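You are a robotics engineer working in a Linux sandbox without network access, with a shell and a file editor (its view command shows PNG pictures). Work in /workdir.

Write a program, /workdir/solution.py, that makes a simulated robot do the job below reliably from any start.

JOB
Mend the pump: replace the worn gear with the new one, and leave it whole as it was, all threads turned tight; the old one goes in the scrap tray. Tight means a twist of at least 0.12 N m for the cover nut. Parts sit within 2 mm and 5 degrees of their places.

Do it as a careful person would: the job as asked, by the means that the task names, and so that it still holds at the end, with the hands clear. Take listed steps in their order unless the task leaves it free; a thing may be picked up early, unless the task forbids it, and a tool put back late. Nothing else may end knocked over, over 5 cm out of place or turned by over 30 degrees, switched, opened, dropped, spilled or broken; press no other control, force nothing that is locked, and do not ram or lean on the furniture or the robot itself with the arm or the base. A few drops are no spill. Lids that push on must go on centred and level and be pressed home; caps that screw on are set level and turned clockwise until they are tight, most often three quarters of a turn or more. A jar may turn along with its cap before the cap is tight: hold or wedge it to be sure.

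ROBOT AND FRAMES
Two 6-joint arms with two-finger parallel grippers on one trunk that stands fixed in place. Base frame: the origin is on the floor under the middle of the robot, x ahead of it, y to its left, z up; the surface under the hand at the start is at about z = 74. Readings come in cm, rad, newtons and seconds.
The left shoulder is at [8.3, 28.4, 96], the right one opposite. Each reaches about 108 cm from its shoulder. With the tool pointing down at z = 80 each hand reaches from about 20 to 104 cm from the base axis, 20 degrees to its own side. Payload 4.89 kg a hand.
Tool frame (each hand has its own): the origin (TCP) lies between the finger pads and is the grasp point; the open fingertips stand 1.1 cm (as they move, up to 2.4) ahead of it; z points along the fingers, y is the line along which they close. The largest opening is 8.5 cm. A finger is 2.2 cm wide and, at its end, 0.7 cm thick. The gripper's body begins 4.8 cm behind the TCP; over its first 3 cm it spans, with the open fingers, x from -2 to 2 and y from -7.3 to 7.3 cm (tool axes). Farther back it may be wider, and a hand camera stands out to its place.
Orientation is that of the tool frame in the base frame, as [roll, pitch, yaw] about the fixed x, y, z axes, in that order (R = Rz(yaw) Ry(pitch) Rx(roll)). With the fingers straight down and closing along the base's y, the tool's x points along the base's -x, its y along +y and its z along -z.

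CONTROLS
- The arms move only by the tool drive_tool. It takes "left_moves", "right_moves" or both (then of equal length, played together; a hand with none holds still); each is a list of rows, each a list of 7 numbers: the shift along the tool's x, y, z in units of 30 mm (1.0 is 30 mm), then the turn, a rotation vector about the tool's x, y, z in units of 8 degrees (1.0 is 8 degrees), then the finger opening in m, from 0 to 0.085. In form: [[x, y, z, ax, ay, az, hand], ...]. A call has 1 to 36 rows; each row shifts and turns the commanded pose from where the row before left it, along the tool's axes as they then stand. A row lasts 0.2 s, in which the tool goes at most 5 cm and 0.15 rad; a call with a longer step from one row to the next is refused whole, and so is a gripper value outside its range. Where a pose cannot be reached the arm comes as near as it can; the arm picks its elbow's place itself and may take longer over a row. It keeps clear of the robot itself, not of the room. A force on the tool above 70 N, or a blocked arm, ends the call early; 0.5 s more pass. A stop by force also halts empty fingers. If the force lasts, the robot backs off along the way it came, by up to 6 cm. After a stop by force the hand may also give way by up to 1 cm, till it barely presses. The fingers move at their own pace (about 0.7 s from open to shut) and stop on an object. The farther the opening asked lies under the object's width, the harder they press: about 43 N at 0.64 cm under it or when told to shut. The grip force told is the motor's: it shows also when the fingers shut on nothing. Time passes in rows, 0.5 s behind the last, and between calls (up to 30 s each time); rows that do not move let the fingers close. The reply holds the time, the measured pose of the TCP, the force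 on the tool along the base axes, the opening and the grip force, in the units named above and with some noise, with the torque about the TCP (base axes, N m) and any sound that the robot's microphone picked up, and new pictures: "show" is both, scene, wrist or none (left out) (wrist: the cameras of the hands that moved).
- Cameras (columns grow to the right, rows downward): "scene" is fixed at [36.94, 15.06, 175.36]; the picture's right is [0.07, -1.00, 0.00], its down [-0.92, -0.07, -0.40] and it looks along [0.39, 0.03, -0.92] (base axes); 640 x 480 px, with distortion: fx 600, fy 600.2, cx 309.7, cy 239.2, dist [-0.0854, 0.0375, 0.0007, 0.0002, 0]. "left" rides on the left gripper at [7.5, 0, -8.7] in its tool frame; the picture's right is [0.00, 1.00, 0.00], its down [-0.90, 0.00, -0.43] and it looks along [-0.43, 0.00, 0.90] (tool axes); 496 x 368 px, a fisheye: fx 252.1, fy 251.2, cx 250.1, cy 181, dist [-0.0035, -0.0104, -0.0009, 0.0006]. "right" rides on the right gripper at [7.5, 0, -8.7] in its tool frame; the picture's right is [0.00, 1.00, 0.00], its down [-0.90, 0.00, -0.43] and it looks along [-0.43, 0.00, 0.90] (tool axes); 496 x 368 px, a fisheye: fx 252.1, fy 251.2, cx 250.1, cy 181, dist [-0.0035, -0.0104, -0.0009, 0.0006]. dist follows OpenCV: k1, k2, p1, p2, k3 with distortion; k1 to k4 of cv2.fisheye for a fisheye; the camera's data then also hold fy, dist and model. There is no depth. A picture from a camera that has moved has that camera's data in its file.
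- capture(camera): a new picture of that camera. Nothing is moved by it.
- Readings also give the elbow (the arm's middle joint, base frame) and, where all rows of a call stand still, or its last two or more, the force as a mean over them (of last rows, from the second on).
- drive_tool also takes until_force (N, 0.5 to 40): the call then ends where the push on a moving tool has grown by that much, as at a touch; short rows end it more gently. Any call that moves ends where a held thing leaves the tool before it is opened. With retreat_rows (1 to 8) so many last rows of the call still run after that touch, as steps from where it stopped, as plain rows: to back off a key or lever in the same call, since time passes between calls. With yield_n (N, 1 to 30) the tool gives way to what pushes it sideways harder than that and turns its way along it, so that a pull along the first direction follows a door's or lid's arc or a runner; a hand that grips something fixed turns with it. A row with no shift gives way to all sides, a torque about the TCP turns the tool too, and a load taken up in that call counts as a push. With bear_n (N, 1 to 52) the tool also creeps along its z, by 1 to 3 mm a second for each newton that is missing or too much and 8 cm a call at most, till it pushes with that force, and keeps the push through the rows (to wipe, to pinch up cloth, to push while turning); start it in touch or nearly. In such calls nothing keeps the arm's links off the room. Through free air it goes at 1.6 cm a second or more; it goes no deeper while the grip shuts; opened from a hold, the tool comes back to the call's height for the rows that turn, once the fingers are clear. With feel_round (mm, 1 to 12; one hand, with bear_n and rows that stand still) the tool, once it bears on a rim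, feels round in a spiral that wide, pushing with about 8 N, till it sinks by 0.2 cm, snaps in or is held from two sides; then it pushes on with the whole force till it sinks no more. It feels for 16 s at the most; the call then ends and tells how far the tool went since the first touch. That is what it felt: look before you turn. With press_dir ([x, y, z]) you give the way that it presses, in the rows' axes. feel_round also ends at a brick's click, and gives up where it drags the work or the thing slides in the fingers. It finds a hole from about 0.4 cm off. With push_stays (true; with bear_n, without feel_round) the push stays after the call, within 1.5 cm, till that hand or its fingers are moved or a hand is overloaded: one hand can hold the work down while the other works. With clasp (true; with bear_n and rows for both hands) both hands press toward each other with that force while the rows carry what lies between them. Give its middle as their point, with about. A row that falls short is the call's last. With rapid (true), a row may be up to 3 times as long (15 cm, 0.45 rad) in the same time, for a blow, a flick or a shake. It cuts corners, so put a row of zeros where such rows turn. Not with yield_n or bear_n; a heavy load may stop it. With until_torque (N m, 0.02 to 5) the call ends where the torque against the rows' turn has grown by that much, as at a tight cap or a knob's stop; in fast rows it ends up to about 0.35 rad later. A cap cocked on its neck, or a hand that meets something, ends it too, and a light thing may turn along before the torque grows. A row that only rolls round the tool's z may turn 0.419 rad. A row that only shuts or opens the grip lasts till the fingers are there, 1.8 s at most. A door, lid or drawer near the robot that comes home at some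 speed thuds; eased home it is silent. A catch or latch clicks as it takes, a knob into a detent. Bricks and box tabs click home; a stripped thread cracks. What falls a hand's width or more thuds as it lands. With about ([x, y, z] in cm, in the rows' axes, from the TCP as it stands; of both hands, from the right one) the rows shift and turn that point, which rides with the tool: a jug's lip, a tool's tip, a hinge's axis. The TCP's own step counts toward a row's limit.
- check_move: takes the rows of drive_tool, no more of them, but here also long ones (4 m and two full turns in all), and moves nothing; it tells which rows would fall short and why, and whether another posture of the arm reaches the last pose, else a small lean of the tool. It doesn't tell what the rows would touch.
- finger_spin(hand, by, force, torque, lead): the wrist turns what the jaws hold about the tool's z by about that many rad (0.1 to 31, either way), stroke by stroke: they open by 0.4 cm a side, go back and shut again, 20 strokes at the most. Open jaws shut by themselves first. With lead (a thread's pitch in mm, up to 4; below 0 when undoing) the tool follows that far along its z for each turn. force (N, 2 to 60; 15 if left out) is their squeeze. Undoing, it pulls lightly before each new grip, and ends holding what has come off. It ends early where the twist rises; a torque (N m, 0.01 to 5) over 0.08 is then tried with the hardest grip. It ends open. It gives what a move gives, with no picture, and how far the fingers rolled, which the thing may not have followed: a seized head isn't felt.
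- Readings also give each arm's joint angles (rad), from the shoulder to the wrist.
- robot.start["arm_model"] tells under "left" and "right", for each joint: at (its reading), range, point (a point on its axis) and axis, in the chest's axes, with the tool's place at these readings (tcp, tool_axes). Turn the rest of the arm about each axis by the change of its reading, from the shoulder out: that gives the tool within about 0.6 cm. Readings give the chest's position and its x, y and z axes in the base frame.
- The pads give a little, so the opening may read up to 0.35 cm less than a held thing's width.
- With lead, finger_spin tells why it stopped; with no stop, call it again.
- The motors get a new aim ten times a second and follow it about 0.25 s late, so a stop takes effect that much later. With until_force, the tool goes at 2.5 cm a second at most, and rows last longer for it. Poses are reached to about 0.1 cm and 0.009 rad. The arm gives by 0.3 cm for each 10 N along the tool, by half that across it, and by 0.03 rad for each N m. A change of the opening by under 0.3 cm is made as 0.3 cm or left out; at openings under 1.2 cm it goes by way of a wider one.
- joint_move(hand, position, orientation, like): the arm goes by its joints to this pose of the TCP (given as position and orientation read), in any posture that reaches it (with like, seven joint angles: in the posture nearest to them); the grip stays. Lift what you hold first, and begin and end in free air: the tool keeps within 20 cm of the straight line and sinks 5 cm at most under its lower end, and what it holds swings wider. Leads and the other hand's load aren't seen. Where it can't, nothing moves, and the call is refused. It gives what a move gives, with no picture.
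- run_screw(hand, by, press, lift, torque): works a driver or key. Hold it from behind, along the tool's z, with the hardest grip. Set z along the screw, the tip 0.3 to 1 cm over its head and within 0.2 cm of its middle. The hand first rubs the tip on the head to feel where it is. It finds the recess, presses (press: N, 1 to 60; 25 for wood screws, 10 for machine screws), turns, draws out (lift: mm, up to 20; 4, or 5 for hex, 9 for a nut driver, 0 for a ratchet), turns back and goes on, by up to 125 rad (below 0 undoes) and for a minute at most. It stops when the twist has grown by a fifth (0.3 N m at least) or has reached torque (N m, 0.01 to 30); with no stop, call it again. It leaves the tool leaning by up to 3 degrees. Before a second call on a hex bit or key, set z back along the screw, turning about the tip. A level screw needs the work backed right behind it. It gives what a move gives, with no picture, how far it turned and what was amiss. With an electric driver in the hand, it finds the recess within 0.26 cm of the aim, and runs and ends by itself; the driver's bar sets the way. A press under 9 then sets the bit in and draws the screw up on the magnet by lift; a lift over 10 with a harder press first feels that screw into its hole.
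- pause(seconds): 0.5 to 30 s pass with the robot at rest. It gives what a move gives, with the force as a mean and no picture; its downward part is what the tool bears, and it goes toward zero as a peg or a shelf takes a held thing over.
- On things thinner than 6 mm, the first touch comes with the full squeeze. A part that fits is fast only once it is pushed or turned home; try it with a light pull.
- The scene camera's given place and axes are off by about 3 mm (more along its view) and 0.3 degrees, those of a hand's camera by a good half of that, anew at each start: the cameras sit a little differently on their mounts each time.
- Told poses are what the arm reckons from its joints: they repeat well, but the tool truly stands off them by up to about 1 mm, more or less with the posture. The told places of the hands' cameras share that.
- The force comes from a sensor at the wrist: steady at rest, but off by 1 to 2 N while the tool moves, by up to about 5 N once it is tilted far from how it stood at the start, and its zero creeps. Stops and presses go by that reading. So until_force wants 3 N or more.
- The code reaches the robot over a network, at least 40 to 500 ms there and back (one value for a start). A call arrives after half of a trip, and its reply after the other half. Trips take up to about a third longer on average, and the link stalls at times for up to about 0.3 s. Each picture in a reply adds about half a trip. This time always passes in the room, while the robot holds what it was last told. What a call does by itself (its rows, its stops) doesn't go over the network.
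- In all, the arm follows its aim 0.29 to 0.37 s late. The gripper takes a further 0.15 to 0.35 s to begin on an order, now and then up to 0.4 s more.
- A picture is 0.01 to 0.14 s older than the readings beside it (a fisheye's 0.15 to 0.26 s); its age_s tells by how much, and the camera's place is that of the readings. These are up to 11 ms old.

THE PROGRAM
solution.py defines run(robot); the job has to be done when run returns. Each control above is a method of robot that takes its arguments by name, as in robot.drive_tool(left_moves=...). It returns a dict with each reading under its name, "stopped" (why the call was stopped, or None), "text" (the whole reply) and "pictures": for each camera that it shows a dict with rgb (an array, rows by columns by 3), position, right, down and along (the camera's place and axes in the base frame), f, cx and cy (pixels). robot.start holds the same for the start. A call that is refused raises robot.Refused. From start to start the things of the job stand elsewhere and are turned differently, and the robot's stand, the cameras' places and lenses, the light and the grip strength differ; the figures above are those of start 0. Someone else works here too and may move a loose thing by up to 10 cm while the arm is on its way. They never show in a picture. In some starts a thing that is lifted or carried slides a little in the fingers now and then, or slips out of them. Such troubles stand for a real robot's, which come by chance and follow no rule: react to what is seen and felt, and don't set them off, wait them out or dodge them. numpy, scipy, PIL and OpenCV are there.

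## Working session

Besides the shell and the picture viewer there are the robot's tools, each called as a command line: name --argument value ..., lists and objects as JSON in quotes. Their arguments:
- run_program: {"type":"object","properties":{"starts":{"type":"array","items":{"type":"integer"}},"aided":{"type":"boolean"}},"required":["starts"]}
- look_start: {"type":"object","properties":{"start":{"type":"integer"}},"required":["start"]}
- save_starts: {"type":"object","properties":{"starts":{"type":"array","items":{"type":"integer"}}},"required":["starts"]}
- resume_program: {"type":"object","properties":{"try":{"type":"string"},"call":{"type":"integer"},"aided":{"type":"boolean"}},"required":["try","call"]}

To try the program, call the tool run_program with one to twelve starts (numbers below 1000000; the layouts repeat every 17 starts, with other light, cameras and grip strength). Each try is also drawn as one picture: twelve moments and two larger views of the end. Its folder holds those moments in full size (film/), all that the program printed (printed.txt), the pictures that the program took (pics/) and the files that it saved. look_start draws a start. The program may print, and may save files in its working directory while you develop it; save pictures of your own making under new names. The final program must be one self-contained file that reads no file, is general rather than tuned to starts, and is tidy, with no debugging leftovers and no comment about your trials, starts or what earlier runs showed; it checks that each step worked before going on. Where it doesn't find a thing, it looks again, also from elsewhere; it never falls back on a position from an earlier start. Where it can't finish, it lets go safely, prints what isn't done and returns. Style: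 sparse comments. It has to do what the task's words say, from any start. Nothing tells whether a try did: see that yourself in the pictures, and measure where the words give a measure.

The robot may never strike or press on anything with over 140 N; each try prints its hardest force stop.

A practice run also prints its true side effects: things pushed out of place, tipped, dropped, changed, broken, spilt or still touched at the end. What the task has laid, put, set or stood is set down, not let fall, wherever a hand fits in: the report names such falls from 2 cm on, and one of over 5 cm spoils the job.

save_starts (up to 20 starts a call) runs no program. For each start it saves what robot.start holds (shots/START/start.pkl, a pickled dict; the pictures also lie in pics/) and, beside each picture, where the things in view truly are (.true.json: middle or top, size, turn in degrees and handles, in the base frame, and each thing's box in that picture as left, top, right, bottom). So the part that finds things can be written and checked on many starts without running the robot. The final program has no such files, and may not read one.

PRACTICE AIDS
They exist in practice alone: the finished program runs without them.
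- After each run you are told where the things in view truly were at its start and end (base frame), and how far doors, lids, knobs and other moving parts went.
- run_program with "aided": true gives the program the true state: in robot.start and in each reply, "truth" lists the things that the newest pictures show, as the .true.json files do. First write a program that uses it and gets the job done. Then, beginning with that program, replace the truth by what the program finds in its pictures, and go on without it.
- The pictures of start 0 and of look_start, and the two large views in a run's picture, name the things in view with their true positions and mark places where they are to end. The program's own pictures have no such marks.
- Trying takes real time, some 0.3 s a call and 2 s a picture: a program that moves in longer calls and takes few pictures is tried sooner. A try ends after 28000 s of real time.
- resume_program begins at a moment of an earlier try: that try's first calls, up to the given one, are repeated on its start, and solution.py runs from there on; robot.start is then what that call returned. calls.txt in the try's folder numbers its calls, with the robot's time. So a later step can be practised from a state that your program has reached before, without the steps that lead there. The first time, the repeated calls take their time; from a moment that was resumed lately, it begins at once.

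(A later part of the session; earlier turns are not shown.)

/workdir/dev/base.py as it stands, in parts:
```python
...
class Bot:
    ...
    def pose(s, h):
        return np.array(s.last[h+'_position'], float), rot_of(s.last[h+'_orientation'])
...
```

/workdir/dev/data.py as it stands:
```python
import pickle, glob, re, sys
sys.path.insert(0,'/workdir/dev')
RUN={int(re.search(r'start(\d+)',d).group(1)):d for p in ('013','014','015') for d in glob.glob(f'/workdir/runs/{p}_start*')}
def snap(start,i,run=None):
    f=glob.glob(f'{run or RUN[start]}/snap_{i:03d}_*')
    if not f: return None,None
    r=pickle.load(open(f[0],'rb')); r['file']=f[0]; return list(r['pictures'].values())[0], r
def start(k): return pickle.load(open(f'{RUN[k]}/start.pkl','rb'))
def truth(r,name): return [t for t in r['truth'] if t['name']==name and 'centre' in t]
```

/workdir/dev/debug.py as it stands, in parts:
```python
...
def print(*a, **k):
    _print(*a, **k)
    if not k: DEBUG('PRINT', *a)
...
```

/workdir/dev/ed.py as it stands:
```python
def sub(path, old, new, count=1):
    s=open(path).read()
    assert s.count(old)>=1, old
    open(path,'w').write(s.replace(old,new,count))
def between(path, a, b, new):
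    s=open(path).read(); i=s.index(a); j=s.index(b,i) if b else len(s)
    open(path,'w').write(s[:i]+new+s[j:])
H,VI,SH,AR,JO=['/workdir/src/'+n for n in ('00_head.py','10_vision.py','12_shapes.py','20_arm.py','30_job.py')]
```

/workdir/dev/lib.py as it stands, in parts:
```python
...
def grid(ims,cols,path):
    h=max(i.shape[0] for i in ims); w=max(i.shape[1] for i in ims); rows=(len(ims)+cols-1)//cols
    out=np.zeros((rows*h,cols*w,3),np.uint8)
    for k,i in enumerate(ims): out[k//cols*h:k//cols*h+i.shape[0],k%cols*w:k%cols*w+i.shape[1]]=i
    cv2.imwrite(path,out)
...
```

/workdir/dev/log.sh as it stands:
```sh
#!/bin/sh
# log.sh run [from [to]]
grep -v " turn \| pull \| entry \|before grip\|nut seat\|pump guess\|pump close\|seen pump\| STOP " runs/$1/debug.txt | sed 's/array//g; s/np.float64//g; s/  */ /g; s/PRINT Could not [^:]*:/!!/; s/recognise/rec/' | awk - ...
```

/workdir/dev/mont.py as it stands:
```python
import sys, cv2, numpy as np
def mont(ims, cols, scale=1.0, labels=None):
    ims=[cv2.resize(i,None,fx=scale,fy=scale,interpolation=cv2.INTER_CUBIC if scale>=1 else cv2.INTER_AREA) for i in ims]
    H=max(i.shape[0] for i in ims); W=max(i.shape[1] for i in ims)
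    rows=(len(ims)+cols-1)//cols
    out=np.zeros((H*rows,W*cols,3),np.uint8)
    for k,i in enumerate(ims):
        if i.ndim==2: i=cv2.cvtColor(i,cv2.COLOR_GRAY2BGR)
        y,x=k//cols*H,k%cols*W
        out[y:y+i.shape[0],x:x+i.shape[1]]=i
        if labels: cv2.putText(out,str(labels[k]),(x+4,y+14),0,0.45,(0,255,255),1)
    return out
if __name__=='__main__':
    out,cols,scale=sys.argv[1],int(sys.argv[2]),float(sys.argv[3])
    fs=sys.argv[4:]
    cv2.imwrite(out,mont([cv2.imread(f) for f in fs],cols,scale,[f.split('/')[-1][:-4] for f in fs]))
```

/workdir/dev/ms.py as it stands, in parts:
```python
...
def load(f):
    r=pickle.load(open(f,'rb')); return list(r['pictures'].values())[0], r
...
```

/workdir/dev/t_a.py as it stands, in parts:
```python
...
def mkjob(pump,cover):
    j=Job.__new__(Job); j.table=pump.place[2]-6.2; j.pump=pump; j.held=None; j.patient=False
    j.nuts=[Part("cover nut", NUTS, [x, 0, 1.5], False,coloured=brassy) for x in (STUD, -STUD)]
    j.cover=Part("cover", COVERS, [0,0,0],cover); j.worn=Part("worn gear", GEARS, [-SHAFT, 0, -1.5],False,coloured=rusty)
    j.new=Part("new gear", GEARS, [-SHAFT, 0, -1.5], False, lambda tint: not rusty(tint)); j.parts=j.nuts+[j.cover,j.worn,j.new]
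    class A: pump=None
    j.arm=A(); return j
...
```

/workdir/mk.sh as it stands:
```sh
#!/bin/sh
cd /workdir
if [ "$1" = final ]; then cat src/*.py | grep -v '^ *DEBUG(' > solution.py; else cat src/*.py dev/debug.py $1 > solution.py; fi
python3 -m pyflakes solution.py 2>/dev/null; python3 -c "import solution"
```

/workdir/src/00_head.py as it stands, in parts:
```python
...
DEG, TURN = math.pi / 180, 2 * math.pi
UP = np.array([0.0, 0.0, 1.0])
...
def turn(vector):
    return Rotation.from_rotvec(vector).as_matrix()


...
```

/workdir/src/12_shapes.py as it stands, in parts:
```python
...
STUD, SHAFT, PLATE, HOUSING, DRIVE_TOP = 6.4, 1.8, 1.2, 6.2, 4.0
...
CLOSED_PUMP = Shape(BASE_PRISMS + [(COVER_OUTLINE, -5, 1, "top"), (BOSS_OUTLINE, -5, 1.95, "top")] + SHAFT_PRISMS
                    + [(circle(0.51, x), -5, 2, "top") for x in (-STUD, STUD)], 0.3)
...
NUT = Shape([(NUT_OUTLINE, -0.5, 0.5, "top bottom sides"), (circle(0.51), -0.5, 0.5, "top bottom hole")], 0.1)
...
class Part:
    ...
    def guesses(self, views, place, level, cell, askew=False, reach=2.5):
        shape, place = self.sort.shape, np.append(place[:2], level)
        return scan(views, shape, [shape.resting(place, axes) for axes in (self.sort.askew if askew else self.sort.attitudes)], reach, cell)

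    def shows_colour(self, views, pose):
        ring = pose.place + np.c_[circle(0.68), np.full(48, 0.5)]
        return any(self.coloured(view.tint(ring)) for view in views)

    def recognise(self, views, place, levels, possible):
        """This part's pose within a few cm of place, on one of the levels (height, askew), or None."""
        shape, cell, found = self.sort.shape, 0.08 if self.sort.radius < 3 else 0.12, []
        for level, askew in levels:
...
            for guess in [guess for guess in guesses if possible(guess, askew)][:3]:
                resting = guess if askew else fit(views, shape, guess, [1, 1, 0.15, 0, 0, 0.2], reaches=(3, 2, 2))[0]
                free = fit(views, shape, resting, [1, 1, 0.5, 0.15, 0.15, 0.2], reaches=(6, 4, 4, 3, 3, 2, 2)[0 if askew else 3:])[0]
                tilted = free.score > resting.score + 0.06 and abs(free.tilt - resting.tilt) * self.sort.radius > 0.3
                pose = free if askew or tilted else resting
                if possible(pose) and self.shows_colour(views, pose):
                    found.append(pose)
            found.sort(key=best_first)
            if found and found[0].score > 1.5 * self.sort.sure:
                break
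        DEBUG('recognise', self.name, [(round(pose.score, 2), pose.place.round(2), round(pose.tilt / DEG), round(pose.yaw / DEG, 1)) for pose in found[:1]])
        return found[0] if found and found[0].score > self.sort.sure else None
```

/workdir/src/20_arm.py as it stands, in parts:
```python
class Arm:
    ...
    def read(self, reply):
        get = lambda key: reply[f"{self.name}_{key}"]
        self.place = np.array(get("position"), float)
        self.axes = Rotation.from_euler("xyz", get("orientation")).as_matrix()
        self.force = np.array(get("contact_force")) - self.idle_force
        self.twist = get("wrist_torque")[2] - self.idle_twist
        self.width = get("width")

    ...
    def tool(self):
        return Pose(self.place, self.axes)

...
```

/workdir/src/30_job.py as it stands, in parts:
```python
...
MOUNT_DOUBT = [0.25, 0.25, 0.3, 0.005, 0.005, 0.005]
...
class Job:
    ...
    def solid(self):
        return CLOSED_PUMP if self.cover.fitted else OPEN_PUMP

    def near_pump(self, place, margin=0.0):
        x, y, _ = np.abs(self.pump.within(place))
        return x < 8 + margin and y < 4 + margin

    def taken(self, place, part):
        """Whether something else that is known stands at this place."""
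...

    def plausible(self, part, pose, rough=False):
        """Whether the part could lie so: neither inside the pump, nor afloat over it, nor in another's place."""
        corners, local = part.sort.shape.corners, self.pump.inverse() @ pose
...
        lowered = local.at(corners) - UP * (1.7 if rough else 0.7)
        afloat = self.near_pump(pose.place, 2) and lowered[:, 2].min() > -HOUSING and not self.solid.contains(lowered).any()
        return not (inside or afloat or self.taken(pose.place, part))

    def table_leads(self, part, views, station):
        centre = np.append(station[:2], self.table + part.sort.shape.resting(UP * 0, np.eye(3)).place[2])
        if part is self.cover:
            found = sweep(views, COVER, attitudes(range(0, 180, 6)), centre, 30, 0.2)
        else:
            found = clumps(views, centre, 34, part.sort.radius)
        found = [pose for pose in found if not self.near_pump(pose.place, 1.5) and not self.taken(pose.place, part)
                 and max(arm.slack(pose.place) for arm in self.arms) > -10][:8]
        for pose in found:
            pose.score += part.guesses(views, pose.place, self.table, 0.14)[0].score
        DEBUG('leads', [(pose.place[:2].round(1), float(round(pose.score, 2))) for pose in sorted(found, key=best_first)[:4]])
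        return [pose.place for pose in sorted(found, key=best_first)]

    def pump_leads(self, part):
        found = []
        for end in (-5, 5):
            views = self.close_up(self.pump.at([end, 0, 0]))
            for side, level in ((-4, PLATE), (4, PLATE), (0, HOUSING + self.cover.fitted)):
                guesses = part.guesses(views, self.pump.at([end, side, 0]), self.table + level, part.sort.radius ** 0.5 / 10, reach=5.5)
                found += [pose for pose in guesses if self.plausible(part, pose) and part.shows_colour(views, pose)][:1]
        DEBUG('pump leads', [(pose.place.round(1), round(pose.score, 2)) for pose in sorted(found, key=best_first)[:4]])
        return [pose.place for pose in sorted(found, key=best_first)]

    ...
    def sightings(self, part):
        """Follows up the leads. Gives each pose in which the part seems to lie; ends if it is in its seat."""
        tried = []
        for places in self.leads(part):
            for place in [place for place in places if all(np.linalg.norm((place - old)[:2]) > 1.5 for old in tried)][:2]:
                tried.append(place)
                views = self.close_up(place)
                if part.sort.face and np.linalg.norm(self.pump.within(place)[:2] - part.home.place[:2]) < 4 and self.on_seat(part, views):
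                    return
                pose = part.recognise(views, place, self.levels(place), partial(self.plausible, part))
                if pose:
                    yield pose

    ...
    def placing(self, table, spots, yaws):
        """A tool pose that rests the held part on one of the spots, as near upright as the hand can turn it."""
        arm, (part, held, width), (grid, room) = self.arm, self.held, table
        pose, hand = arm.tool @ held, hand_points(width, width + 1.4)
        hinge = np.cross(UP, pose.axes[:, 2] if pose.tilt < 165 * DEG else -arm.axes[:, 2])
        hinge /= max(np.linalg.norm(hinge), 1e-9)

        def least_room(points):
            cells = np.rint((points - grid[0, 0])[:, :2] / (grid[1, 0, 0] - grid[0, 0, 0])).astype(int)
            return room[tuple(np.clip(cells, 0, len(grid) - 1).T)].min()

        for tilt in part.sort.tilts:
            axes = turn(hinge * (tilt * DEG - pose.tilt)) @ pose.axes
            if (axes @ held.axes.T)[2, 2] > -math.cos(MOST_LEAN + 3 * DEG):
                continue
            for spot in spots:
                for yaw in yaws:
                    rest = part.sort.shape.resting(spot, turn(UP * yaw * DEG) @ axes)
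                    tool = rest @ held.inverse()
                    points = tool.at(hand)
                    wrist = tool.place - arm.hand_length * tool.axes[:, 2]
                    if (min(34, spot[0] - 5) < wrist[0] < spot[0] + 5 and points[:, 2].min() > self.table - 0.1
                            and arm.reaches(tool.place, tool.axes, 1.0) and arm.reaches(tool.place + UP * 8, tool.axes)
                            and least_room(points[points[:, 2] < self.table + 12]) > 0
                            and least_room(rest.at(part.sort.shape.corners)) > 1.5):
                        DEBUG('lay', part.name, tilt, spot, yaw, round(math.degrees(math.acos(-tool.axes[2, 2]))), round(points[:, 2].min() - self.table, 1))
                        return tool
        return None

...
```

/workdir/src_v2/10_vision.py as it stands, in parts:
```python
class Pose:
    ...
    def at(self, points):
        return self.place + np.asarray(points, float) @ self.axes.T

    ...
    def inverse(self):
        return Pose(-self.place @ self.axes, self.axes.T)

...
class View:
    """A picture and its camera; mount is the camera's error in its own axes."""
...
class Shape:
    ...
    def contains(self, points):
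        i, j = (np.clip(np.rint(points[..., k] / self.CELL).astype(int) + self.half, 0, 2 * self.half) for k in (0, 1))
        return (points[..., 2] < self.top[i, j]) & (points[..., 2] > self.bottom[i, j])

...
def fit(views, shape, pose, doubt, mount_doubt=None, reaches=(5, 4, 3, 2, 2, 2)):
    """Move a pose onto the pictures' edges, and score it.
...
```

```bash
cd /workdir; dev/log.sh 021_start8
```

```text
 969.4 STEP fit the cover
 972.4 rec cover [(0.9, ([44.74, 23.31, 76.04]), 180, -8.0)]
 984.1 gripped cover 5.7 [ 0.01 0.03 -0. ] [-0.2 -0.6 1.3] lean 50 pitch 130
 985.6 lay cover 75 [40.97 46.98 74. ] 90 55 5.5
 998.7 set down True [ 0.03 0. -0.02]
1007.6 rec cover [(0.89, ([39.26, 44.64, 74. ]), 0, 76.7)]
1015.4 gripped cover 2.66 [ 0.01 -0.06 -0.1 ] [-1.5 -0.7 10.5] lean 0 pitch 0
1029.5 insert cover True [ 0.02 -0.07 0.69] [ 1.3 -0.2 -1.3]
1032.1 pushed [ 0.01 -0.06 -0.02] [ 1.8 -2.3 5.2]
1040.1 on seat cover 0.77 [ 0.12 -0.06 0.06] -0.2
1043.6 PRINT The pump is mended.
```

```bash
cd /workdir; ./mk.sh final; grep -n "DEBUG" solution.py | head
```

```text
(no output)
```

run_program --starts '[27,29,31,47]'

```text
start 27: the program ran to its end; ended at 808 s after 330 calls; force stops 0; side effects: none; picture: runs/022_start27/film.png
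truly, at the start (base frame, cm): long drive gear middle [73.5, 26.8, 80.1], turned -90.0 degrees; new gear middle [60.2, 22.9, 77.1], turned -169.0 degrees; pump cover middle [73.5, 25.0, 81.2], turned -90.0 degrees; cover nut middle [73.5, 31.4, 81.7], turned -90.0 degrees; cover nut middle [73.5, 18.6, 81.7], turned -90.0 degrees; worn gear middle [73.5, 23.2, 79.1], turned -72.0 degrees; scrap tray top [73.5, -8.5, 74.4], turned -90.0 degrees; scrap tray middle [73.5, -8.5, 75.5], turned -90.0 degrees; steel parts tray middle [74.0, 51.5, 74.7], turned -90.0 degrees; wooden gear block middle [73.5, 6.0, 75.1], turned -90.0 degrees
truly, at the end (base frame, cm): long drive gear middle [73.5, 26.8, 80.1], turned -90.0 degrees; new gear middle [73.5, 23.2, 79.1], turned 108.0 degrees; pump cover middle [73.6, 25.0, 81.2], turned -90.0 degrees; cover nut middle [73.5, 31.4, 81.7], turned 135.0 degrees; cover nut middle [73.5, 18.6, 81.7], turned -104.0 degrees; worn gear middle [73.6, -8.4, 77.5], turned -108.0 degrees; scrap tray top [73.5, -8.5, 74.4], turned -90.0 degrees
Could not take off the second nut yet: the cover nut slipped out of the fingers.
Could not tighten the first nut yet: the cover nut slipped out of the fingers.
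Could not tighten the second nut yet: there is no room for the cover nut.
The pump is mended.

start 29: the program ran to its end; ended at 601 s after 273 calls; force stops 0; side effects: none; picture: runs/022_start29/film.png
truly, at the start (base frame, cm): long drive gear middle [78.5, 21.8, 80.1], turned -90.0 degrees; new gear middle [68.2, 9.5, 77.1], turned -43.0 degrees; pump cover middle [78.5, 20.0, 81.2], turned -90.0 degrees; cover nut middle [78.5, 26.4, 81.7], turned -90.0 degrees; cover nut middle [78.5, 13.6, 81.7], turned -90.0 degrees; worn gear middle [78.5, 18.2, 79.1], turned -72.0 degrees; scrap tray top [78.5, -13.5, 74.4], turned -90.0 degrees; steel parts tray middle [79.0, 46.5, 74.7], turned -90.0 degrees; scrap tray middle [78.5, -13.5, 75.5], turned -90.0 degrees; wooden gear block middle [78.5, 1.0, 75.1], turned -90.0 degrees
truly, at the end (base frame, cm): long drive gear middle [78.5, 21.8, 80.1], turned -90.0 degrees; new gear middle [78.5, 18.2, 79.1], turned -108.0 degrees; pump cover middle [78.6, 20.0, 81.2], turned -90.0 degrees; cover nut middle [78.5, 26.4, 81.7], turned 136.0 degrees; cover nut middle [78.5, 13.6, 81.7], turned 18.0 degrees; worn gear middle [77.2, -13.7, 77.5], turned -36.0 degrees; scrap tray top [78.5, -13.5, 74.4], turned -90.0 degrees
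Could not tighten the first nut yet: the fingers missed the cover nut.
The pump is mended.

start 31: the program ran to its end; ended at 656 s after 260 calls; force stops 0; side effects: none; picture: runs/022_start31/film.png
truly, at the start (base frame, cm): long drive gear middle [63.5, 26.8, 80.1], turned -90.0 degrees; new gear middle [74.3, 21.7, 77.1], turned -73.0 degrees; pump cover middle [63.5, 25.0, 81.2], turned -90.0 degrees; cover nut middle [63.5, 31.4, 81.7], turned -90.0 degrees; cover nut middle [63.5, 18.6, 81.7], turned -90.0 degrees; worn gear middle [63.5, 23.2, 79.1], turned -72.0 degrees; scrap tray top [63.5, -8.5, 74.4], turned -90.0 degrees; steel parts tray middle [64.0, 51.5, 74.7], turned -90.0 degrees; scrap tray middle [63.5, -8.5, 75.5], turned -90.0 degrees; wooden gear block middle [63.5, 6.0, 75.1], turned -90.0 degrees
truly, at the end (base frame, cm): long drive gear middle [63.5, 26.8, 80.1], turned -90.0 degrees; new gear middle [63.5, 23.2, 79.1], turned -146.0 degrees; pump cover middle [63.5, 25.0, 81.2], turned -90.0 degrees; cover nut middle [63.5, 31.4, 81.7], turned 78.0 degrees; cover nut middle [63.5, 18.6, 81.7], turned 139.0 degrees; worn gear middle [63.5, -8.6, 77.5], turned -36.0 degrees; scrap tray top [63.5, -8.5, 74.4], turned -90.0 degrees; steel parts tray middle [64.0, 51.5, 74.7], turned -90.0 degrees
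The pump is mended.

start 47: the program ran to its end; ended at 675 s after 277 calls; force stops 0; side effects: none; picture: runs/022_start47/film.png
truly, at the start (base frame, cm): long drive gear middle [73.5, 6.8, 80.1], turned -90.0 degrees; new gear middle [63.4, 3.0, 77.1], turned 149.0 degrees; pump cover middle [73.5, 5.0, 81.2], turned -90.0 degrees; cover nut middle [73.5, 11.4, 81.7], turned -90.0 degrees; cover nut middle [73.5, -1.4, 81.7], turned -90.0 degrees; worn gear middle [73.5, 3.2, 79.1], turned -72.0 degrees; scrap tray top [73.5, -28.5, 74.4], turned -90.0 degrees; scrap tray middle [73.5, -28.5, 75.5], turned -90.0 degrees; steel parts tray middle [74.0, 31.5, 74.7], turned -90.0 degrees; wooden gear block middle [73.5, -14.0, 75.1], turned -90.0 degrees
truly, at the end (base frame, cm): long drive gear middle [73.5, 6.8, 80.1], turned -90.0 degrees; new gear middle [73.5, 3.2, 79.1], turned 72.0 degrees; pump cover middle [73.5, 5.0, 81.2], turned -90.0 degrees; cover nut middle [73.5, 11.4, 81.7], turned 76.0 degrees; cover nut middle [73.5, -1.4, 81.7], turned 138.0 degrees; worn gear middle [73.4, -28.5, 77.5], turned -36.0 degrees; scrap tray top [73.5, -28.5, 74.4], turned -90.0 degrees
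The pump is mended.
```

```bash
cd /workdir; sed -i 's/points\[:, 2\].min() > self.table - 0.1$/points[:, 2].min() > self.table - 0.5/' src/30_job.py; ./mk.sh; ls runs/022_start29/pics | wc -l; ls runs/022_start29/pics | head -5; python3 - <<'E'
import glob,json
for r in ('022_start29','022_start27'):
    c=[l.split() for l in open(f'/workdir/runs/{r}/calls.txt')]
    print(r,[(x[0],x[1]) for x in c if x[3]=='capture'][-40:])
E
```

```text
88
000_left.json
000_left.png
000_right.json
000_right.png
000_scene.json
022_start29 [('5', '16.9'), ('7', '18.5'), ('9', '20.3'), ('11', '22.1'), ('13', '24.1'), ('17', '32.5'), ('19', '37.7'), ('21', '39.9'), ('23', '44.0'), ('58', '136.4'), ('93', '230.5'), ('103', '257.4'), ('109', '271.4'), ('114', '283.3'), ('116', '285.4'), ('118', '288.8'), ('120', '291.9'), ('122', '294.1'), ('124', '296.0'), ('126', '298.2'), ('128', '301.2'), ('139', '323.4'), ('141', '325.6'), ('143', '328.7'), ('145', '330.9'), ('147', '334.2'), ('158', '360.1'), ('160', '362.3'), ('162', '364.2'), ('164', '366.4'), ('166', '369.8'), ('174', '380.4'), ('176', '382.6'), ('178', '384.9'), ('221', '487.7'), ('223', '489.9'), ('225', '492.8'), ('268', '590.9'), ('270', '592.9'), ('272', '596.6')]
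022_start27 [('129', '343.5'), ('131', '347.7'), ('133', '352.9'), ('135', '355.9'), ('137', '358.6'), ('139', '361.8'), ('141', '366.0'), ('152', '393.4'), ('154', '396.5'), ('156', '400.5'), ('158', '403.6'), ('160', '408.7'), ('171', '436.6'), ('173', '439.7'), ('175', '442.6'), ('177', '445.7'), ('179', '449.4'), ('187', '464.4'), ('189', '467.6'), ('191', '471.1'), ('193', '474.2'), ('195', '476.6'), ('197', '479.9'), ('199', '483.6'), ('201', '486.3'), ('203', '489.1'), ('205', '493.8'), ('207', '496.9'), ('209', '500.0'), ('256', '624.7'), ('258', '627.8'), ('260', '632.6'), ('262', '637.3'), ('268', '649.1'), ('276', '667.9'), ('278', '671.1'), ('280', '674.5'), ('325', '796.0'), ('327', '799.1'), ('329', '803.4')]
```

run_program --starts '[27,29]' --aided true

```text
start 27: the program ran to its end; ended at 684 s after 261 calls; force stops 0; side effects: none; picture: runs/023_start27/film.png
truly, at the start (base frame, cm): long drive gear middle [73.5, 26.8, 80.1], turned -90.0 degrees; new gear middle [60.2, 22.9, 77.1], turned -169.0 degrees; pump cover middle [73.5, 25.0, 81.2], turned -90.0 degrees; cover nut middle [73.5, 31.4, 81.7], turned -90.0 degrees; cover nut middle [73.5, 18.6, 81.7], turned -90.0 degrees; worn gear middle [73.5, 23.2, 79.1], turned -72.0 degrees; scrap tray top [73.5, -8.5, 74.4], turned -90.0 degrees; scrap tray middle [73.5, -8.5, 75.5], turned -90.0 degrees; steel parts tray middle [74.0, 51.5, 74.7], turned -90.0 degrees; wooden gear block middle [73.5, 6.0, 75.1], turned -90.0 degrees
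truly, at the end (base frame, cm): long drive gear middle [73.5, 26.8, 80.1], turned -90.0 degrees; new gear middle [73.5, 23.2, 79.1], turned 108.0 degrees; pump cover middle [73.6, 25.0, 81.2], turned -90.0 degrees; cover nut middle [73.5, 31.4, 81.7], turned 16.0 degrees; cover nut middle [73.5, 18.6, 81.7], turned -162.0 degrees; worn gear middle [73.8, -8.6, 77.5], turned -108.0 degrees; scrap tray top [73.5, -8.5, 74.4], turned -90.0 degrees
The pump is mended.

start 29: the program ran to its end; ended at 601 s after 269 calls; force stops 0; side effects: none; picture: runs/023_start29/film.png
truly, at the start (base frame, cm): long drive gear middle [78.5, 21.8, 80.1], turned -90.0 degrees; new gear middle [68.2, 9.5, 77.1], turned -43.0 degrees; pump cover middle [78.5, 20.0, 81.2], turned -90.0 degrees; cover nut middle [78.5, 26.4, 81.7], turned -90.0 degrees; cover nut middle [78.5, 13.6, 81.7], turned -90.0 degrees; worn gear middle [78.5, 18.2, 79.1], turned -72.0 degrees; scrap tray top [78.5, -13.5, 74.4], turned -90.0 degrees; steel parts tray middle [79.0, 46.5, 74.7], turned -90.0 degrees; scrap tray middle [78.5, -13.5, 75.5], turned -90.0 degrees; wooden gear block middle [78.5, 1.0, 75.1], turned -90.0 degrees
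truly, at the end (base frame, cm): long drive gear middle [78.5, 21.8, 80.1], turned -90.0 degrees; new gear middle [78.5, 18.2, 79.1], turned -108.0 degrees; pump cover middle [78.5, 20.0, 81.2], turned -90.0 degrees; cover nut middle [78.5, 26.4, 81.7], turned 77.0 degrees; cover nut middle [78.5, 13.6, 81.7], turned 18.0 degrees; worn gear middle [77.1, -13.6, 77.5], turned -36.0 degrees; scrap tray top [78.5, -13.5, 74.4], turned -90.0 degrees
The pump is mended.
```

```bash
cd /workdir; awk '$1>=163 && $1<=180' runs/022_start29/calls.txt | tr '\n' ';'; ls runs/022_start29/pics/*.png | tail -16; cat > dev/t_d.py <<'E'
exec(open('/workdir/dev/lib.py').read())
fs=sorted(glob.glob('/workdir/runs/022_start29/pics/*.png'))[-12:-6]
grid([cv2.imread(f) for f in fs],3,'/workdir/v/a.png'); print(fs)
E
python3 dev/t_d.py
```

```text
163 366.4 s drive_tool;164 366.4 s capture;165 369.8 s drive_tool;166 369.8 s capture;167 372.2 s drive_tool;168 373.7 s drive_tool;169 375.0 s drive_tool;170 375.9 s drive_tool;171 377.2 s drive_tool;172 378.4 s drive_tool;173 380.3 s drive_tool;174 380.4 s capture;175 382.6 s drive_tool;176 382.6 s capture;177 384.9 s drive_tool;178 384.9 s capture;179 387.3 s drive_tool;180 388.6 s drive_tool;runs/022_start29/pics/178_left.png
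runs/022_start29/pics/180_left.png
runs/022_start29/pics/192_left.png
runs/022_start29/pics/194_left.png
runs/022_start29/pics/196_left.png
runs/022_start29/pics/199_left.png
runs/022_start29/pics/201_left.png
runs/022_start29/pics/209_left.png
runs/022_start29/pics/211_left.png
runs/022_start29/pics/213_left.png
runs/022_start29/pics/261_left.png
runs/022_start29/pics/263_left.png
runs/022_start29/pics/265_left.png
runs/022_start29/pics/311_left.png
runs/022_start29/pics/313_left.png
runs/022_start29/pics/315_left.png
['/workdir/runs/022_start29/pics/196_left.png', '/workdir/runs/022_start29/pics/199_left.png', '/workdir/runs/022_start29/pics/201_left.png', '/workdir/runs/022_start29/pics/209_left.png', '/workdir/runs/022_start29/pics/211_left.png', '/workdir/runs/022_start29/pics/213_left.png']
```

View /workdir/v/a.png

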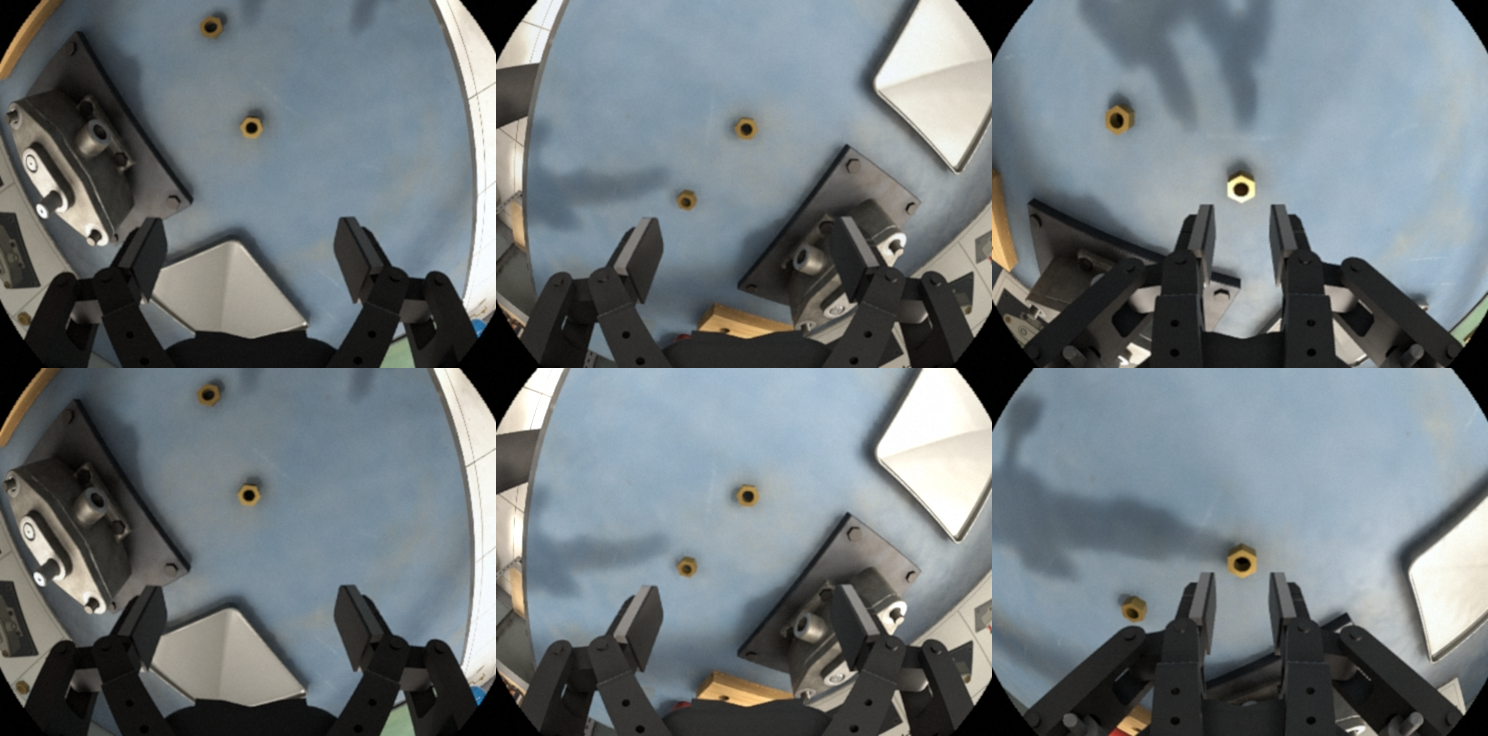

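```bash
cd /workdir; cat >> dev/lib.py <<'E'
def PV(run,n,mount=np.zeros(6),width=8.5):
    f=glob.glob(f'/workdir/runs/{run}/pics/{n:03d}_*.png')[0]
    j=json.load(open(f[:-3]+'json')); j['rgb']=cv2.imread(f)[...,::-1]
    v=View(j,mount)
    cam=Pose([7.5,0,-8.7],np.array([[0,1,0],[-.9026,0,-.4305],[-.4305,0,.9026]]).T)
    v.tool,v.width=v.told@cam.inverse(),width
    return v
def PN(run): return [int(f.split('/')[-1][:3]) for f in sorted(glob.glob(f'/workdir/runs/{run}/pics/*.png')) if 'scene' not in f and '/000' not in f]
E
cat > dev/t_d.py <<'E'
exec(open('/workdir/dev/t_a.py').read().split("if __name__")[0])
run='022_start29'; n=PN(run)
vs=[PV(run,k) for k in n[1:6]]
pump,m=fit(vs,CLOSED_PUMP,Pose([78.5,20,80.2],turn(UP*90*DEG)),[1,1,0,0,0,.1],MOUNT_DOUBT,(8,6,4,3,2,2)); print(pump.place,pump.score,m)
j=mkjob(pump,True); j.tray=None
for k in (201,213): print(PV(run,k).tool.place)
for ks in ((196,199),(209,211)):
    vs=[PV(run,k,m) for k in ks]; place=np.mean([v.tool.place for v in vs],0)-[1.25,0,0]; print(place)
    for z in (73.6,74,74.4,74.8,75.2,75.6,76.2):
        g=j.nuts[0].guesses(vs,place,z,0.08,False,5)[0]; r=fit(vs,NUT,g,[1,1,.15,0,0,.2],reaches=(3,2,2))[0]
        print(z,g.place,round(g.score,2),r.place,round(r.score,2),round(r.tilt/DEG),j.plausible(j.nuts[0],r),j.nuts[0].shows_colour(vs,r))
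E
python3 dev/t_d.py
```

```text
[78.56 19.92 80.2 ] 0.8235486745834351 [ 0.    0.04  0.09 -0.    0.    0.  ]
[63.55 26.89 80.75]
[63.74 26.87 79.56]
[63.61 26.9  87.01]
73.6 [63.69 26.9  74.1 ] 0.65 [63.65 26.95 74.15] 0.37 0 True True
74 [63.61 26.9  74.5 ] 0.75 [63.57 26.9  74.56] 0.48 0 True True
74.4 [63.61 26.9  74.9 ] 0.8 [63.57 26.86 74.89] 0.54 0 True True
74.8 [63.53 26.9  75.3 ] 0.79 [63.56 26.89 75.26] 0.54 0 True True
75.2 [63.53 26.9  75.7 ] 0.71 [63.53 26.94 75.64] 0.49 0 True True
75.6 [63.45 26.9  76.1 ] 0.59 [63.51 26.86 76.1 ] 0.4 0 True True
76.2 [63.45 27.06 76.7 ] 0.42 [63.45 27.08 76.68] 0.31 0 True True
[63.6  26.9  87.02]
73.6 [63.76 26.9  74.1 ] 0.77 [63.75 26.87 74.22] 0.5 0 True True
74 [63.76 26.9  74.5 ] 0.81 [63.7  26.88 74.47] 0.54 0 True True
74.4 [63.68 26.9  74.9 ] 0.8 [63.67 26.92 74.82] 0.54 0 True True
74.8 [63.68 26.9  75.3 ] 0.71 [63.65 26.96 75.22] 0.49 0 True True
75.2 [63.6  26.82 75.7 ] 0.61 [63.62 26.88 75.67] 0.4 0 True True
75.6 [63.6  26.82 76.1 ] 0.49 [63.62 26.79 76.1 ] 0.32 0 True True
76.2 [63.28 25.94 77.06] 0.38 [63.21 25.94 77.07] 0.22 90 True True
```

```bash
cd /workdir; python3 - <<'E'
exec(open('/workdir/dev/ed.py').read())
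between(JO,'    def plausible(self','    def table_leads','''    def unlikeliness(self, part, pose, rough=False):
        """0 for a part resting on the table or the pump, a little on anything else, 1 where it cannot be."""
        corners, local = part.sort.shape.corners, self.pump.inverse() @ pose
        inside = self.solid.contains(local.at(0.85 * corners) + UP * 0.3).mean() > (0.2 if rough else 0.04)
        lowered = local.at(corners) - UP * (1.7 if rough else 0.7)
        afloat = lowered[:, 2].min() > -HOUSING and not self.solid.contains(lowered).any()
        return 1 if inside or self.taken(pose.place, part) or (afloat and self.near_pump(pose.place, 2)) else 0.1 * afloat

''')
sub(JO,'if self.plausible(part, pose) and part','if self.unlikeliness(part, pose) < 1 and part')
sub(JO,'partial(self.plausible, part)','partial(self.unlikeliness, part)')
sub(SH,'levels, possible):','levels, unlikeliness):')
sub(SH,'if possible(guess, askew)]','if unlikeliness(guess, askew) < 1]')
sub(SH,'''                if possible(pose) and self.shows_colour(views, pose):
''','''                pose.score -= unlikeliness(pose)
                if self.shows_colour(views, pose):
''')
E
sed -i 's/j.plausible/j.unlikeliness/; s/j.held=None;/j.held=None; j.tray=None;/' dev/t_a.py
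(cat dev/stress.py; echo "SEED, DROPS = 2, {'cover nut': 1, 'cover': 2, 'worn gear': 1, 'new gear': 2}") > dev/x.py; ./mk.sh dev/x.py; sed -n '/def recognise/,$p' src/12_shapes.py
```

```text
    def recognise(self, views, place, levels, unlikeliness):
        """This part's pose within a few cm of place, on one of the levels (height, askew), or None."""
        shape, cell, found = self.sort.shape, 0.08 if self.sort.radius < 3 else 0.12, []
        for level, askew in levels:
            guesses = self.guesses(views, place, level, cell * (1.5 if askew else 1), askew, 3.5 if askew else 5)
            for guess in [guess for guess in guesses if unlikeliness(guess, askew) < 1][:3]:
                resting = guess if askew else fit(views, shape, guess, [1, 1, 0.15, 0, 0, 0.2], reaches=(3, 2, 2))[0]
                free = fit(views, shape, resting, [1, 1, 0.5, 0.15, 0.15, 0.2], reaches=(6, 4, 4, 3, 3, 2, 2)[0 if askew else 3:])[0]
                tilted = free.score > resting.score + 0.06 and abs(free.tilt - resting.tilt) * self.sort.radius > 0.3
                pose = free if askew or tilted else resting
                pose.score -= unlikeliness(pose)
                if self.shows_colour(views, pose):
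                    found.append(pose)
            found.sort(key=best_first)
            if found and found[0].score > 1.5 * self.sort.sure:
                break
        DEBUG('recognise', self.name, [(round(pose.score, 2), pose.place.round(2), round(pose.tilt / DEG), round(pose.yaw / DEG, 1)) for pose in found[:1]])
        return found[0] if found and found[0].score > self.sort.sure else None
```

run_program --starts '[13,4,3,7]' --aided true

```text
start 13: the program ran to its end; ended at 2071 s after 999 calls; force stops 0; side effects: none; picture: runs/024_start13/film.png
truly, at the start (base frame, cm): long drive gear middle [73.5, 6.8, 80.1], turned -90.0 degrees; new gear middle [63.4, 3.0, 77.1], turned 149.0 degrees; pump cover middle [73.5, 5.0, 81.2], turned -90.0 degrees; cover nut middle [73.5, 11.4, 81.7], turned -90.0 degrees; cover nut middle [73.5, -1.4, 81.7], turned -90.0 degrees; worn gear middle [73.5, 3.2, 79.1], turned -72.0 degrees; scrap tray top [73.5, -28.5, 74.4], turned -90.0 degrees; scrap tray middle [73.5, -28.5, 75.5], turned -90.0 degrees; steel parts tray middle [74.0, 31.5, 74.7], turned -90.0 degrees; wooden gear block middle [73.5, -14.0, 75.1], turned -90.0 degrees
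truly, at the end (base frame, cm): long drive gear middle [73.5, 6.8, 80.1], turned -89.0 degrees; new gear middle [73.5, 3.2, 79.1], turned 0.0 degrees; pump cover middle [73.5, 5.0, 81.2], turned -90.0 degrees; cover nut middle [73.5, 11.4, 81.7], turned -42.0 degrees; cover nut middle [69.5, -1.7, 76.1], turned 133.0 degrees; worn gear middle [73.3, -28.6, 77.5], turned 145.0 degrees; scrap tray top [73.5, -28.5, 74.4], turned -90.0 degrees; steel parts tray middle [74.0, 31.5, 74.7], turned -90.0 degrees
Could not take off the first nut yet: the cover nut slipped out of the fingers.
Could not take off the second nut yet: the cover nut slipped out of the fingers.
Could not take off the second nut yet: the fingers missed the cover nut.
Could not take off the second nut yet: no hand can get at the cover nut.
Could not take off the cover yet: the cover slipped out of the fingers.
Could not put the worn gear in the scrap tray yet: the worn gear slipped out of the fingers.
Could not fit the new gear yet: the new gear slipped out of the fingers.
Could not fit the new gear yet: the new gear has moved.
Could not fit the new gear yet: the new gear has moved.
Could not fit the new gear yet: the new gear slipped out of the fingers.
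Could not fit the new gear yet: the new gear has moved.
Could not fit the new gear yet: the new gear slipped out of the fingers.
Could not fit the new gear yet: the new gear slipped out of the fingers.
Could not fit the cover yet: the cover slipped out of the fingers.
Could not fit the cover yet: the cover slipped out of the fingers.
Could not tighten the first nut yet: the cover nut slipped out of the fingers.
Could not tighten the first nut yet: the fingers missed the cover nut.
Could not tighten the first nut yet: no hand can get at the cover nut.
Could not tighten the second nut yet: the cover nut has moved.
Could not tighten the second nut yet: something is in the way at the cover nut.
Could not tighten the second nut yet: the cover nut has moved.

start 4: the program ran to its end; ended at 2102 s after 859 calls; force stops 0; side effects: none; picture: runs/024_start4/film.png
truly, at the start (base frame, cm): long drive gear middle [88.5, -8.2, 80.1], turned -90.0 degrees; new gear middle [75.7, -10.3, 77.1], turned 150.0 degrees; pump cover middle [88.5, -10.0, 81.2], turned -90.0 degrees; cover nut middle [88.5, -3.6, 81.7], turned -90.0 degrees; cover nut middle [88.5, -16.4, 81.7], turned -90.0 degrees; worn gear middle [88.5, -11.8, 79.1], turned -72.0 degrees; scrap tray top [88.5, -43.5, 74.4], turned -90.0 degrees; scrap tray middle [88.5, -43.5, 75.5], turned -90.0 degrees; wooden gear block middle [88.5, -29.0, 75.1], turned -90.0 degrees
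truly, at the end (base frame, cm): long drive gear middle [88.5, -8.2, 80.1], turned -90.0 degrees; new gear middle [88.3, -12.0, 81.2], turned 108.0 degrees; pump cover middle [74.1, -3.5, 75.6], turned -162.0 degrees; cover nut middle [73.4, -0.5, 74.5], turned 121.0 degrees; cover nut middle [73.6, -22.5, 74.5], turned 170.0 degrees; worn gear middle [88.5, -43.6, 77.5], turned -91.0 degrees; scrap tray top [88.5, -43.5, 74.4], turned -90.0 degrees; wooden gear block middle [88.5, -29.0, 75.1], turned -90.0 degrees; steel parts tray middle [89.0, 16.5, 74.7], turned -90.0 degrees; scrap tray middle [88.5, -43.5, 75.5], turned -90.0 degrees; leaflet middle [119.1, -11.2, 87.3], turned -84.0 degrees
Could not take off the first nut yet: the cover nut slipped out of the fingers.
Could not take off the second nut yet: the cover nut slipped out of the fingers.
Could not take off the cover yet: the cover slipped out of the fingers.
Could not take off the cover yet: the fingers missed the cover.
Could not take off the cover yet: no hand can get at the cover.
Could not take off the cover yet: no hand can get at the cover.
Could not take off the cover yet: no hand can get at the cover.
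Could not take off the cover yet: no hand can get at the cover.
Could not take off the cover yet: no hand can get at the cover.
Could not take off the cover yet: no hand can get at the cover.
Could not take off the cover yet: there is no room for the cover.
Could not put the worn gear in the scrap tray yet: the worn gear slipped out of the fingers.
Could not fit the new gear yet: the new gear slipped out of the fingers.
Could not fit the new gear yet: the new gear has moved.
Could not fit the new gear yet: the new gear has moved.
Could not fit the new gear yet: something is in the way at the new gear.
Could not fit the new gear yet: the fingers missed the new gear.
Could not fit the new gear yet: the new gear has moved.

start 3: the program ran to its end; ended at 828 s after 490 calls; force stops 0; side effects: none; picture: runs/024_start3/film.png
truly, at the start (base frame, cm): long drive gear middle [58.5, 21.8, 80.1], turned -90.0 degrees; new gear middle [43.5, 18.0, 77.1], turned 42.0 degrees; pump cover middle [58.5, 20.0, 81.2], turned -90.0 degrees; cover nut middle [58.5, 26.4, 81.7], turned -90.0 degrees; cover nut middle [58.5, 13.6, 81.7], turned -90.0 degrees; worn gear middle [58.5, 18.2, 79.1], turned -72.0 degrees; scrap tray top [58.5, -13.5, 74.4], turned -90.0 degrees; steel parts tray middle [59.0, 46.5, 74.7], turned -90.0 degrees; scrap tray middle [58.5, -13.5, 75.5], turned -90.0 degrees; wooden gear block middle [58.5, 1.0, 75.1], turned -90.0 degrees
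truly, at the end (base frame, cm): long drive gear middle [58.5, 21.8, 80.1], turned -90.0 degrees; new gear middle [43.5, 18.0, 77.1], turned 42.0 degrees; pump cover middle [58.5, 20.0, 81.2], turned -90.0 degrees; cover nut middle [42.1, 33.0, 74.5], turned 133.0 degrees; cover nut middle [55.6, 14.9, 75.7], turned -102.0 degrees; worn gear middle [58.5, 18.2, 79.1], turned -72.0 degrees; scrap tray top [58.5, -13.5, 74.4], turned -90.0 degrees; steel parts tray middle [59.0, 46.5, 74.7], turned -90.0 degrees; scrap tray middle [58.5, -13.5, 75.5], turned -90.0 degrees
Could not take off the first nut yet: the cover nut slipped out of the fingers.
Could not take off the second nut yet: the cover nut slipped out of the fingers.
Could not take off the second nut yet: something is in the way at the cover nut.
Could not take off the second nut yet: something is in the way at the cover nut.
Could not take off the second nut yet: something is in the way at the cover nut.
Could not take off the second nut yet: something is in the way at the cover nut.
Could not take off the second nut yet: something is in the way at the cover nut.
Could not take off the second nut yet: something is in the way at the cover nut.
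Could not take off the second nut yet: something is in the way at the cover nut.
Could not take off the second nut yet: something is in the way at the cover nut.
Could not take off the second nut yet: something is in the way at the cover nut.
Could not take off the second nut yet: something is in the way at the cover nut.
Could not take off the second nut yet: something is in the way at the cover nut.
Not done: take off the second nut; take off the cover; put the worn gear in the scrap tray; fit the new gear; fit the cover; tighten the first nut; tighten the second nut; see the worn gear stay in the scrap tray.

start 7: the program ran to its end; ended at 859 s after 405 calls; force stops 0; side effects: none; picture: runs/024_start7/film.png
truly, at the start (base frame, cm): long drive gear middle [78.5, -18.2, 80.1], turned -90.0 degrees; new gear middle [89.8, -11.4, 77.1], turned 52.0 degrees; pump cover middle [78.5, -20.0, 81.2], turned -90.0 degrees; cover nut middle [78.5, -13.6, 81.7], turned -90.0 degrees; cover nut middle [78.5, -26.4, 81.7], turned -90.0 degrees; worn gear middle [78.5, -21.8, 79.1], turned -72.0 degrees; scrap tray top [78.5, -53.5, 74.4], turned -90.0 degrees; scrap tray middle [78.5, -53.5, 75.5], turned -90.0 degrees; wooden gear block middle [78.5, -39.0, 75.1], turned -90.0 degrees; steel parts tray middle [79.0, 6.5, 74.7], turned -90.0 degrees
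truly, at the end (base frame, cm): long drive gear middle [78.5, -18.2, 80.1], turned -90.0 degrees; new gear middle [89.8, -11.4, 77.1], turned 52.0 degrees; pump cover middle [70.1, -22.4, 75.1], turned -89.0 degrees; cover nut middle [57.2, -16.1, 74.5], turned -168.0 degrees; cover nut middle [60.3, -28.0, 74.8], turned -78.0 degrees; worn gear middle [78.5, -21.8, 79.1], turned -72.0 degrees; scrap tray top [78.5, -53.5, 74.4], turned -90.0 degrees
Could not take off the first nut yet: the cover nut slipped out of the fingers.
Could not take off the second nut yet: the cover nut slipped out of the fingers.
Could not take off the cover yet: the cover slipped out of the fingers.
Could not take off the cover yet: no hand can get at the cover.
Could not take off the cover yet: no hand can get at the cover.
Could not take off the cover yet: no hand can get at the cover.
Could not take off the cover yet: no hand can get at the cover.
Could not take off the cover yet: no hand can get at the cover.
Could not take off the cover yet: no hand can get at the cover.
Could not take off the cover yet: no hand can get at the cover.
Could not take off the cover yet: no hand can get at the cover.
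Could not take off the cover yet: no hand can get at the cover.
Could not take off the cover yet: no hand can get at the cover.
Could not take off the cover yet: no hand can get at the cover.
Not done: take off the cover; put the worn gear in the scrap tray; fit the new gear; fit the cover; tighten the first nut; tighten the second nut; see the worn gear stay in the scrap tray.
```

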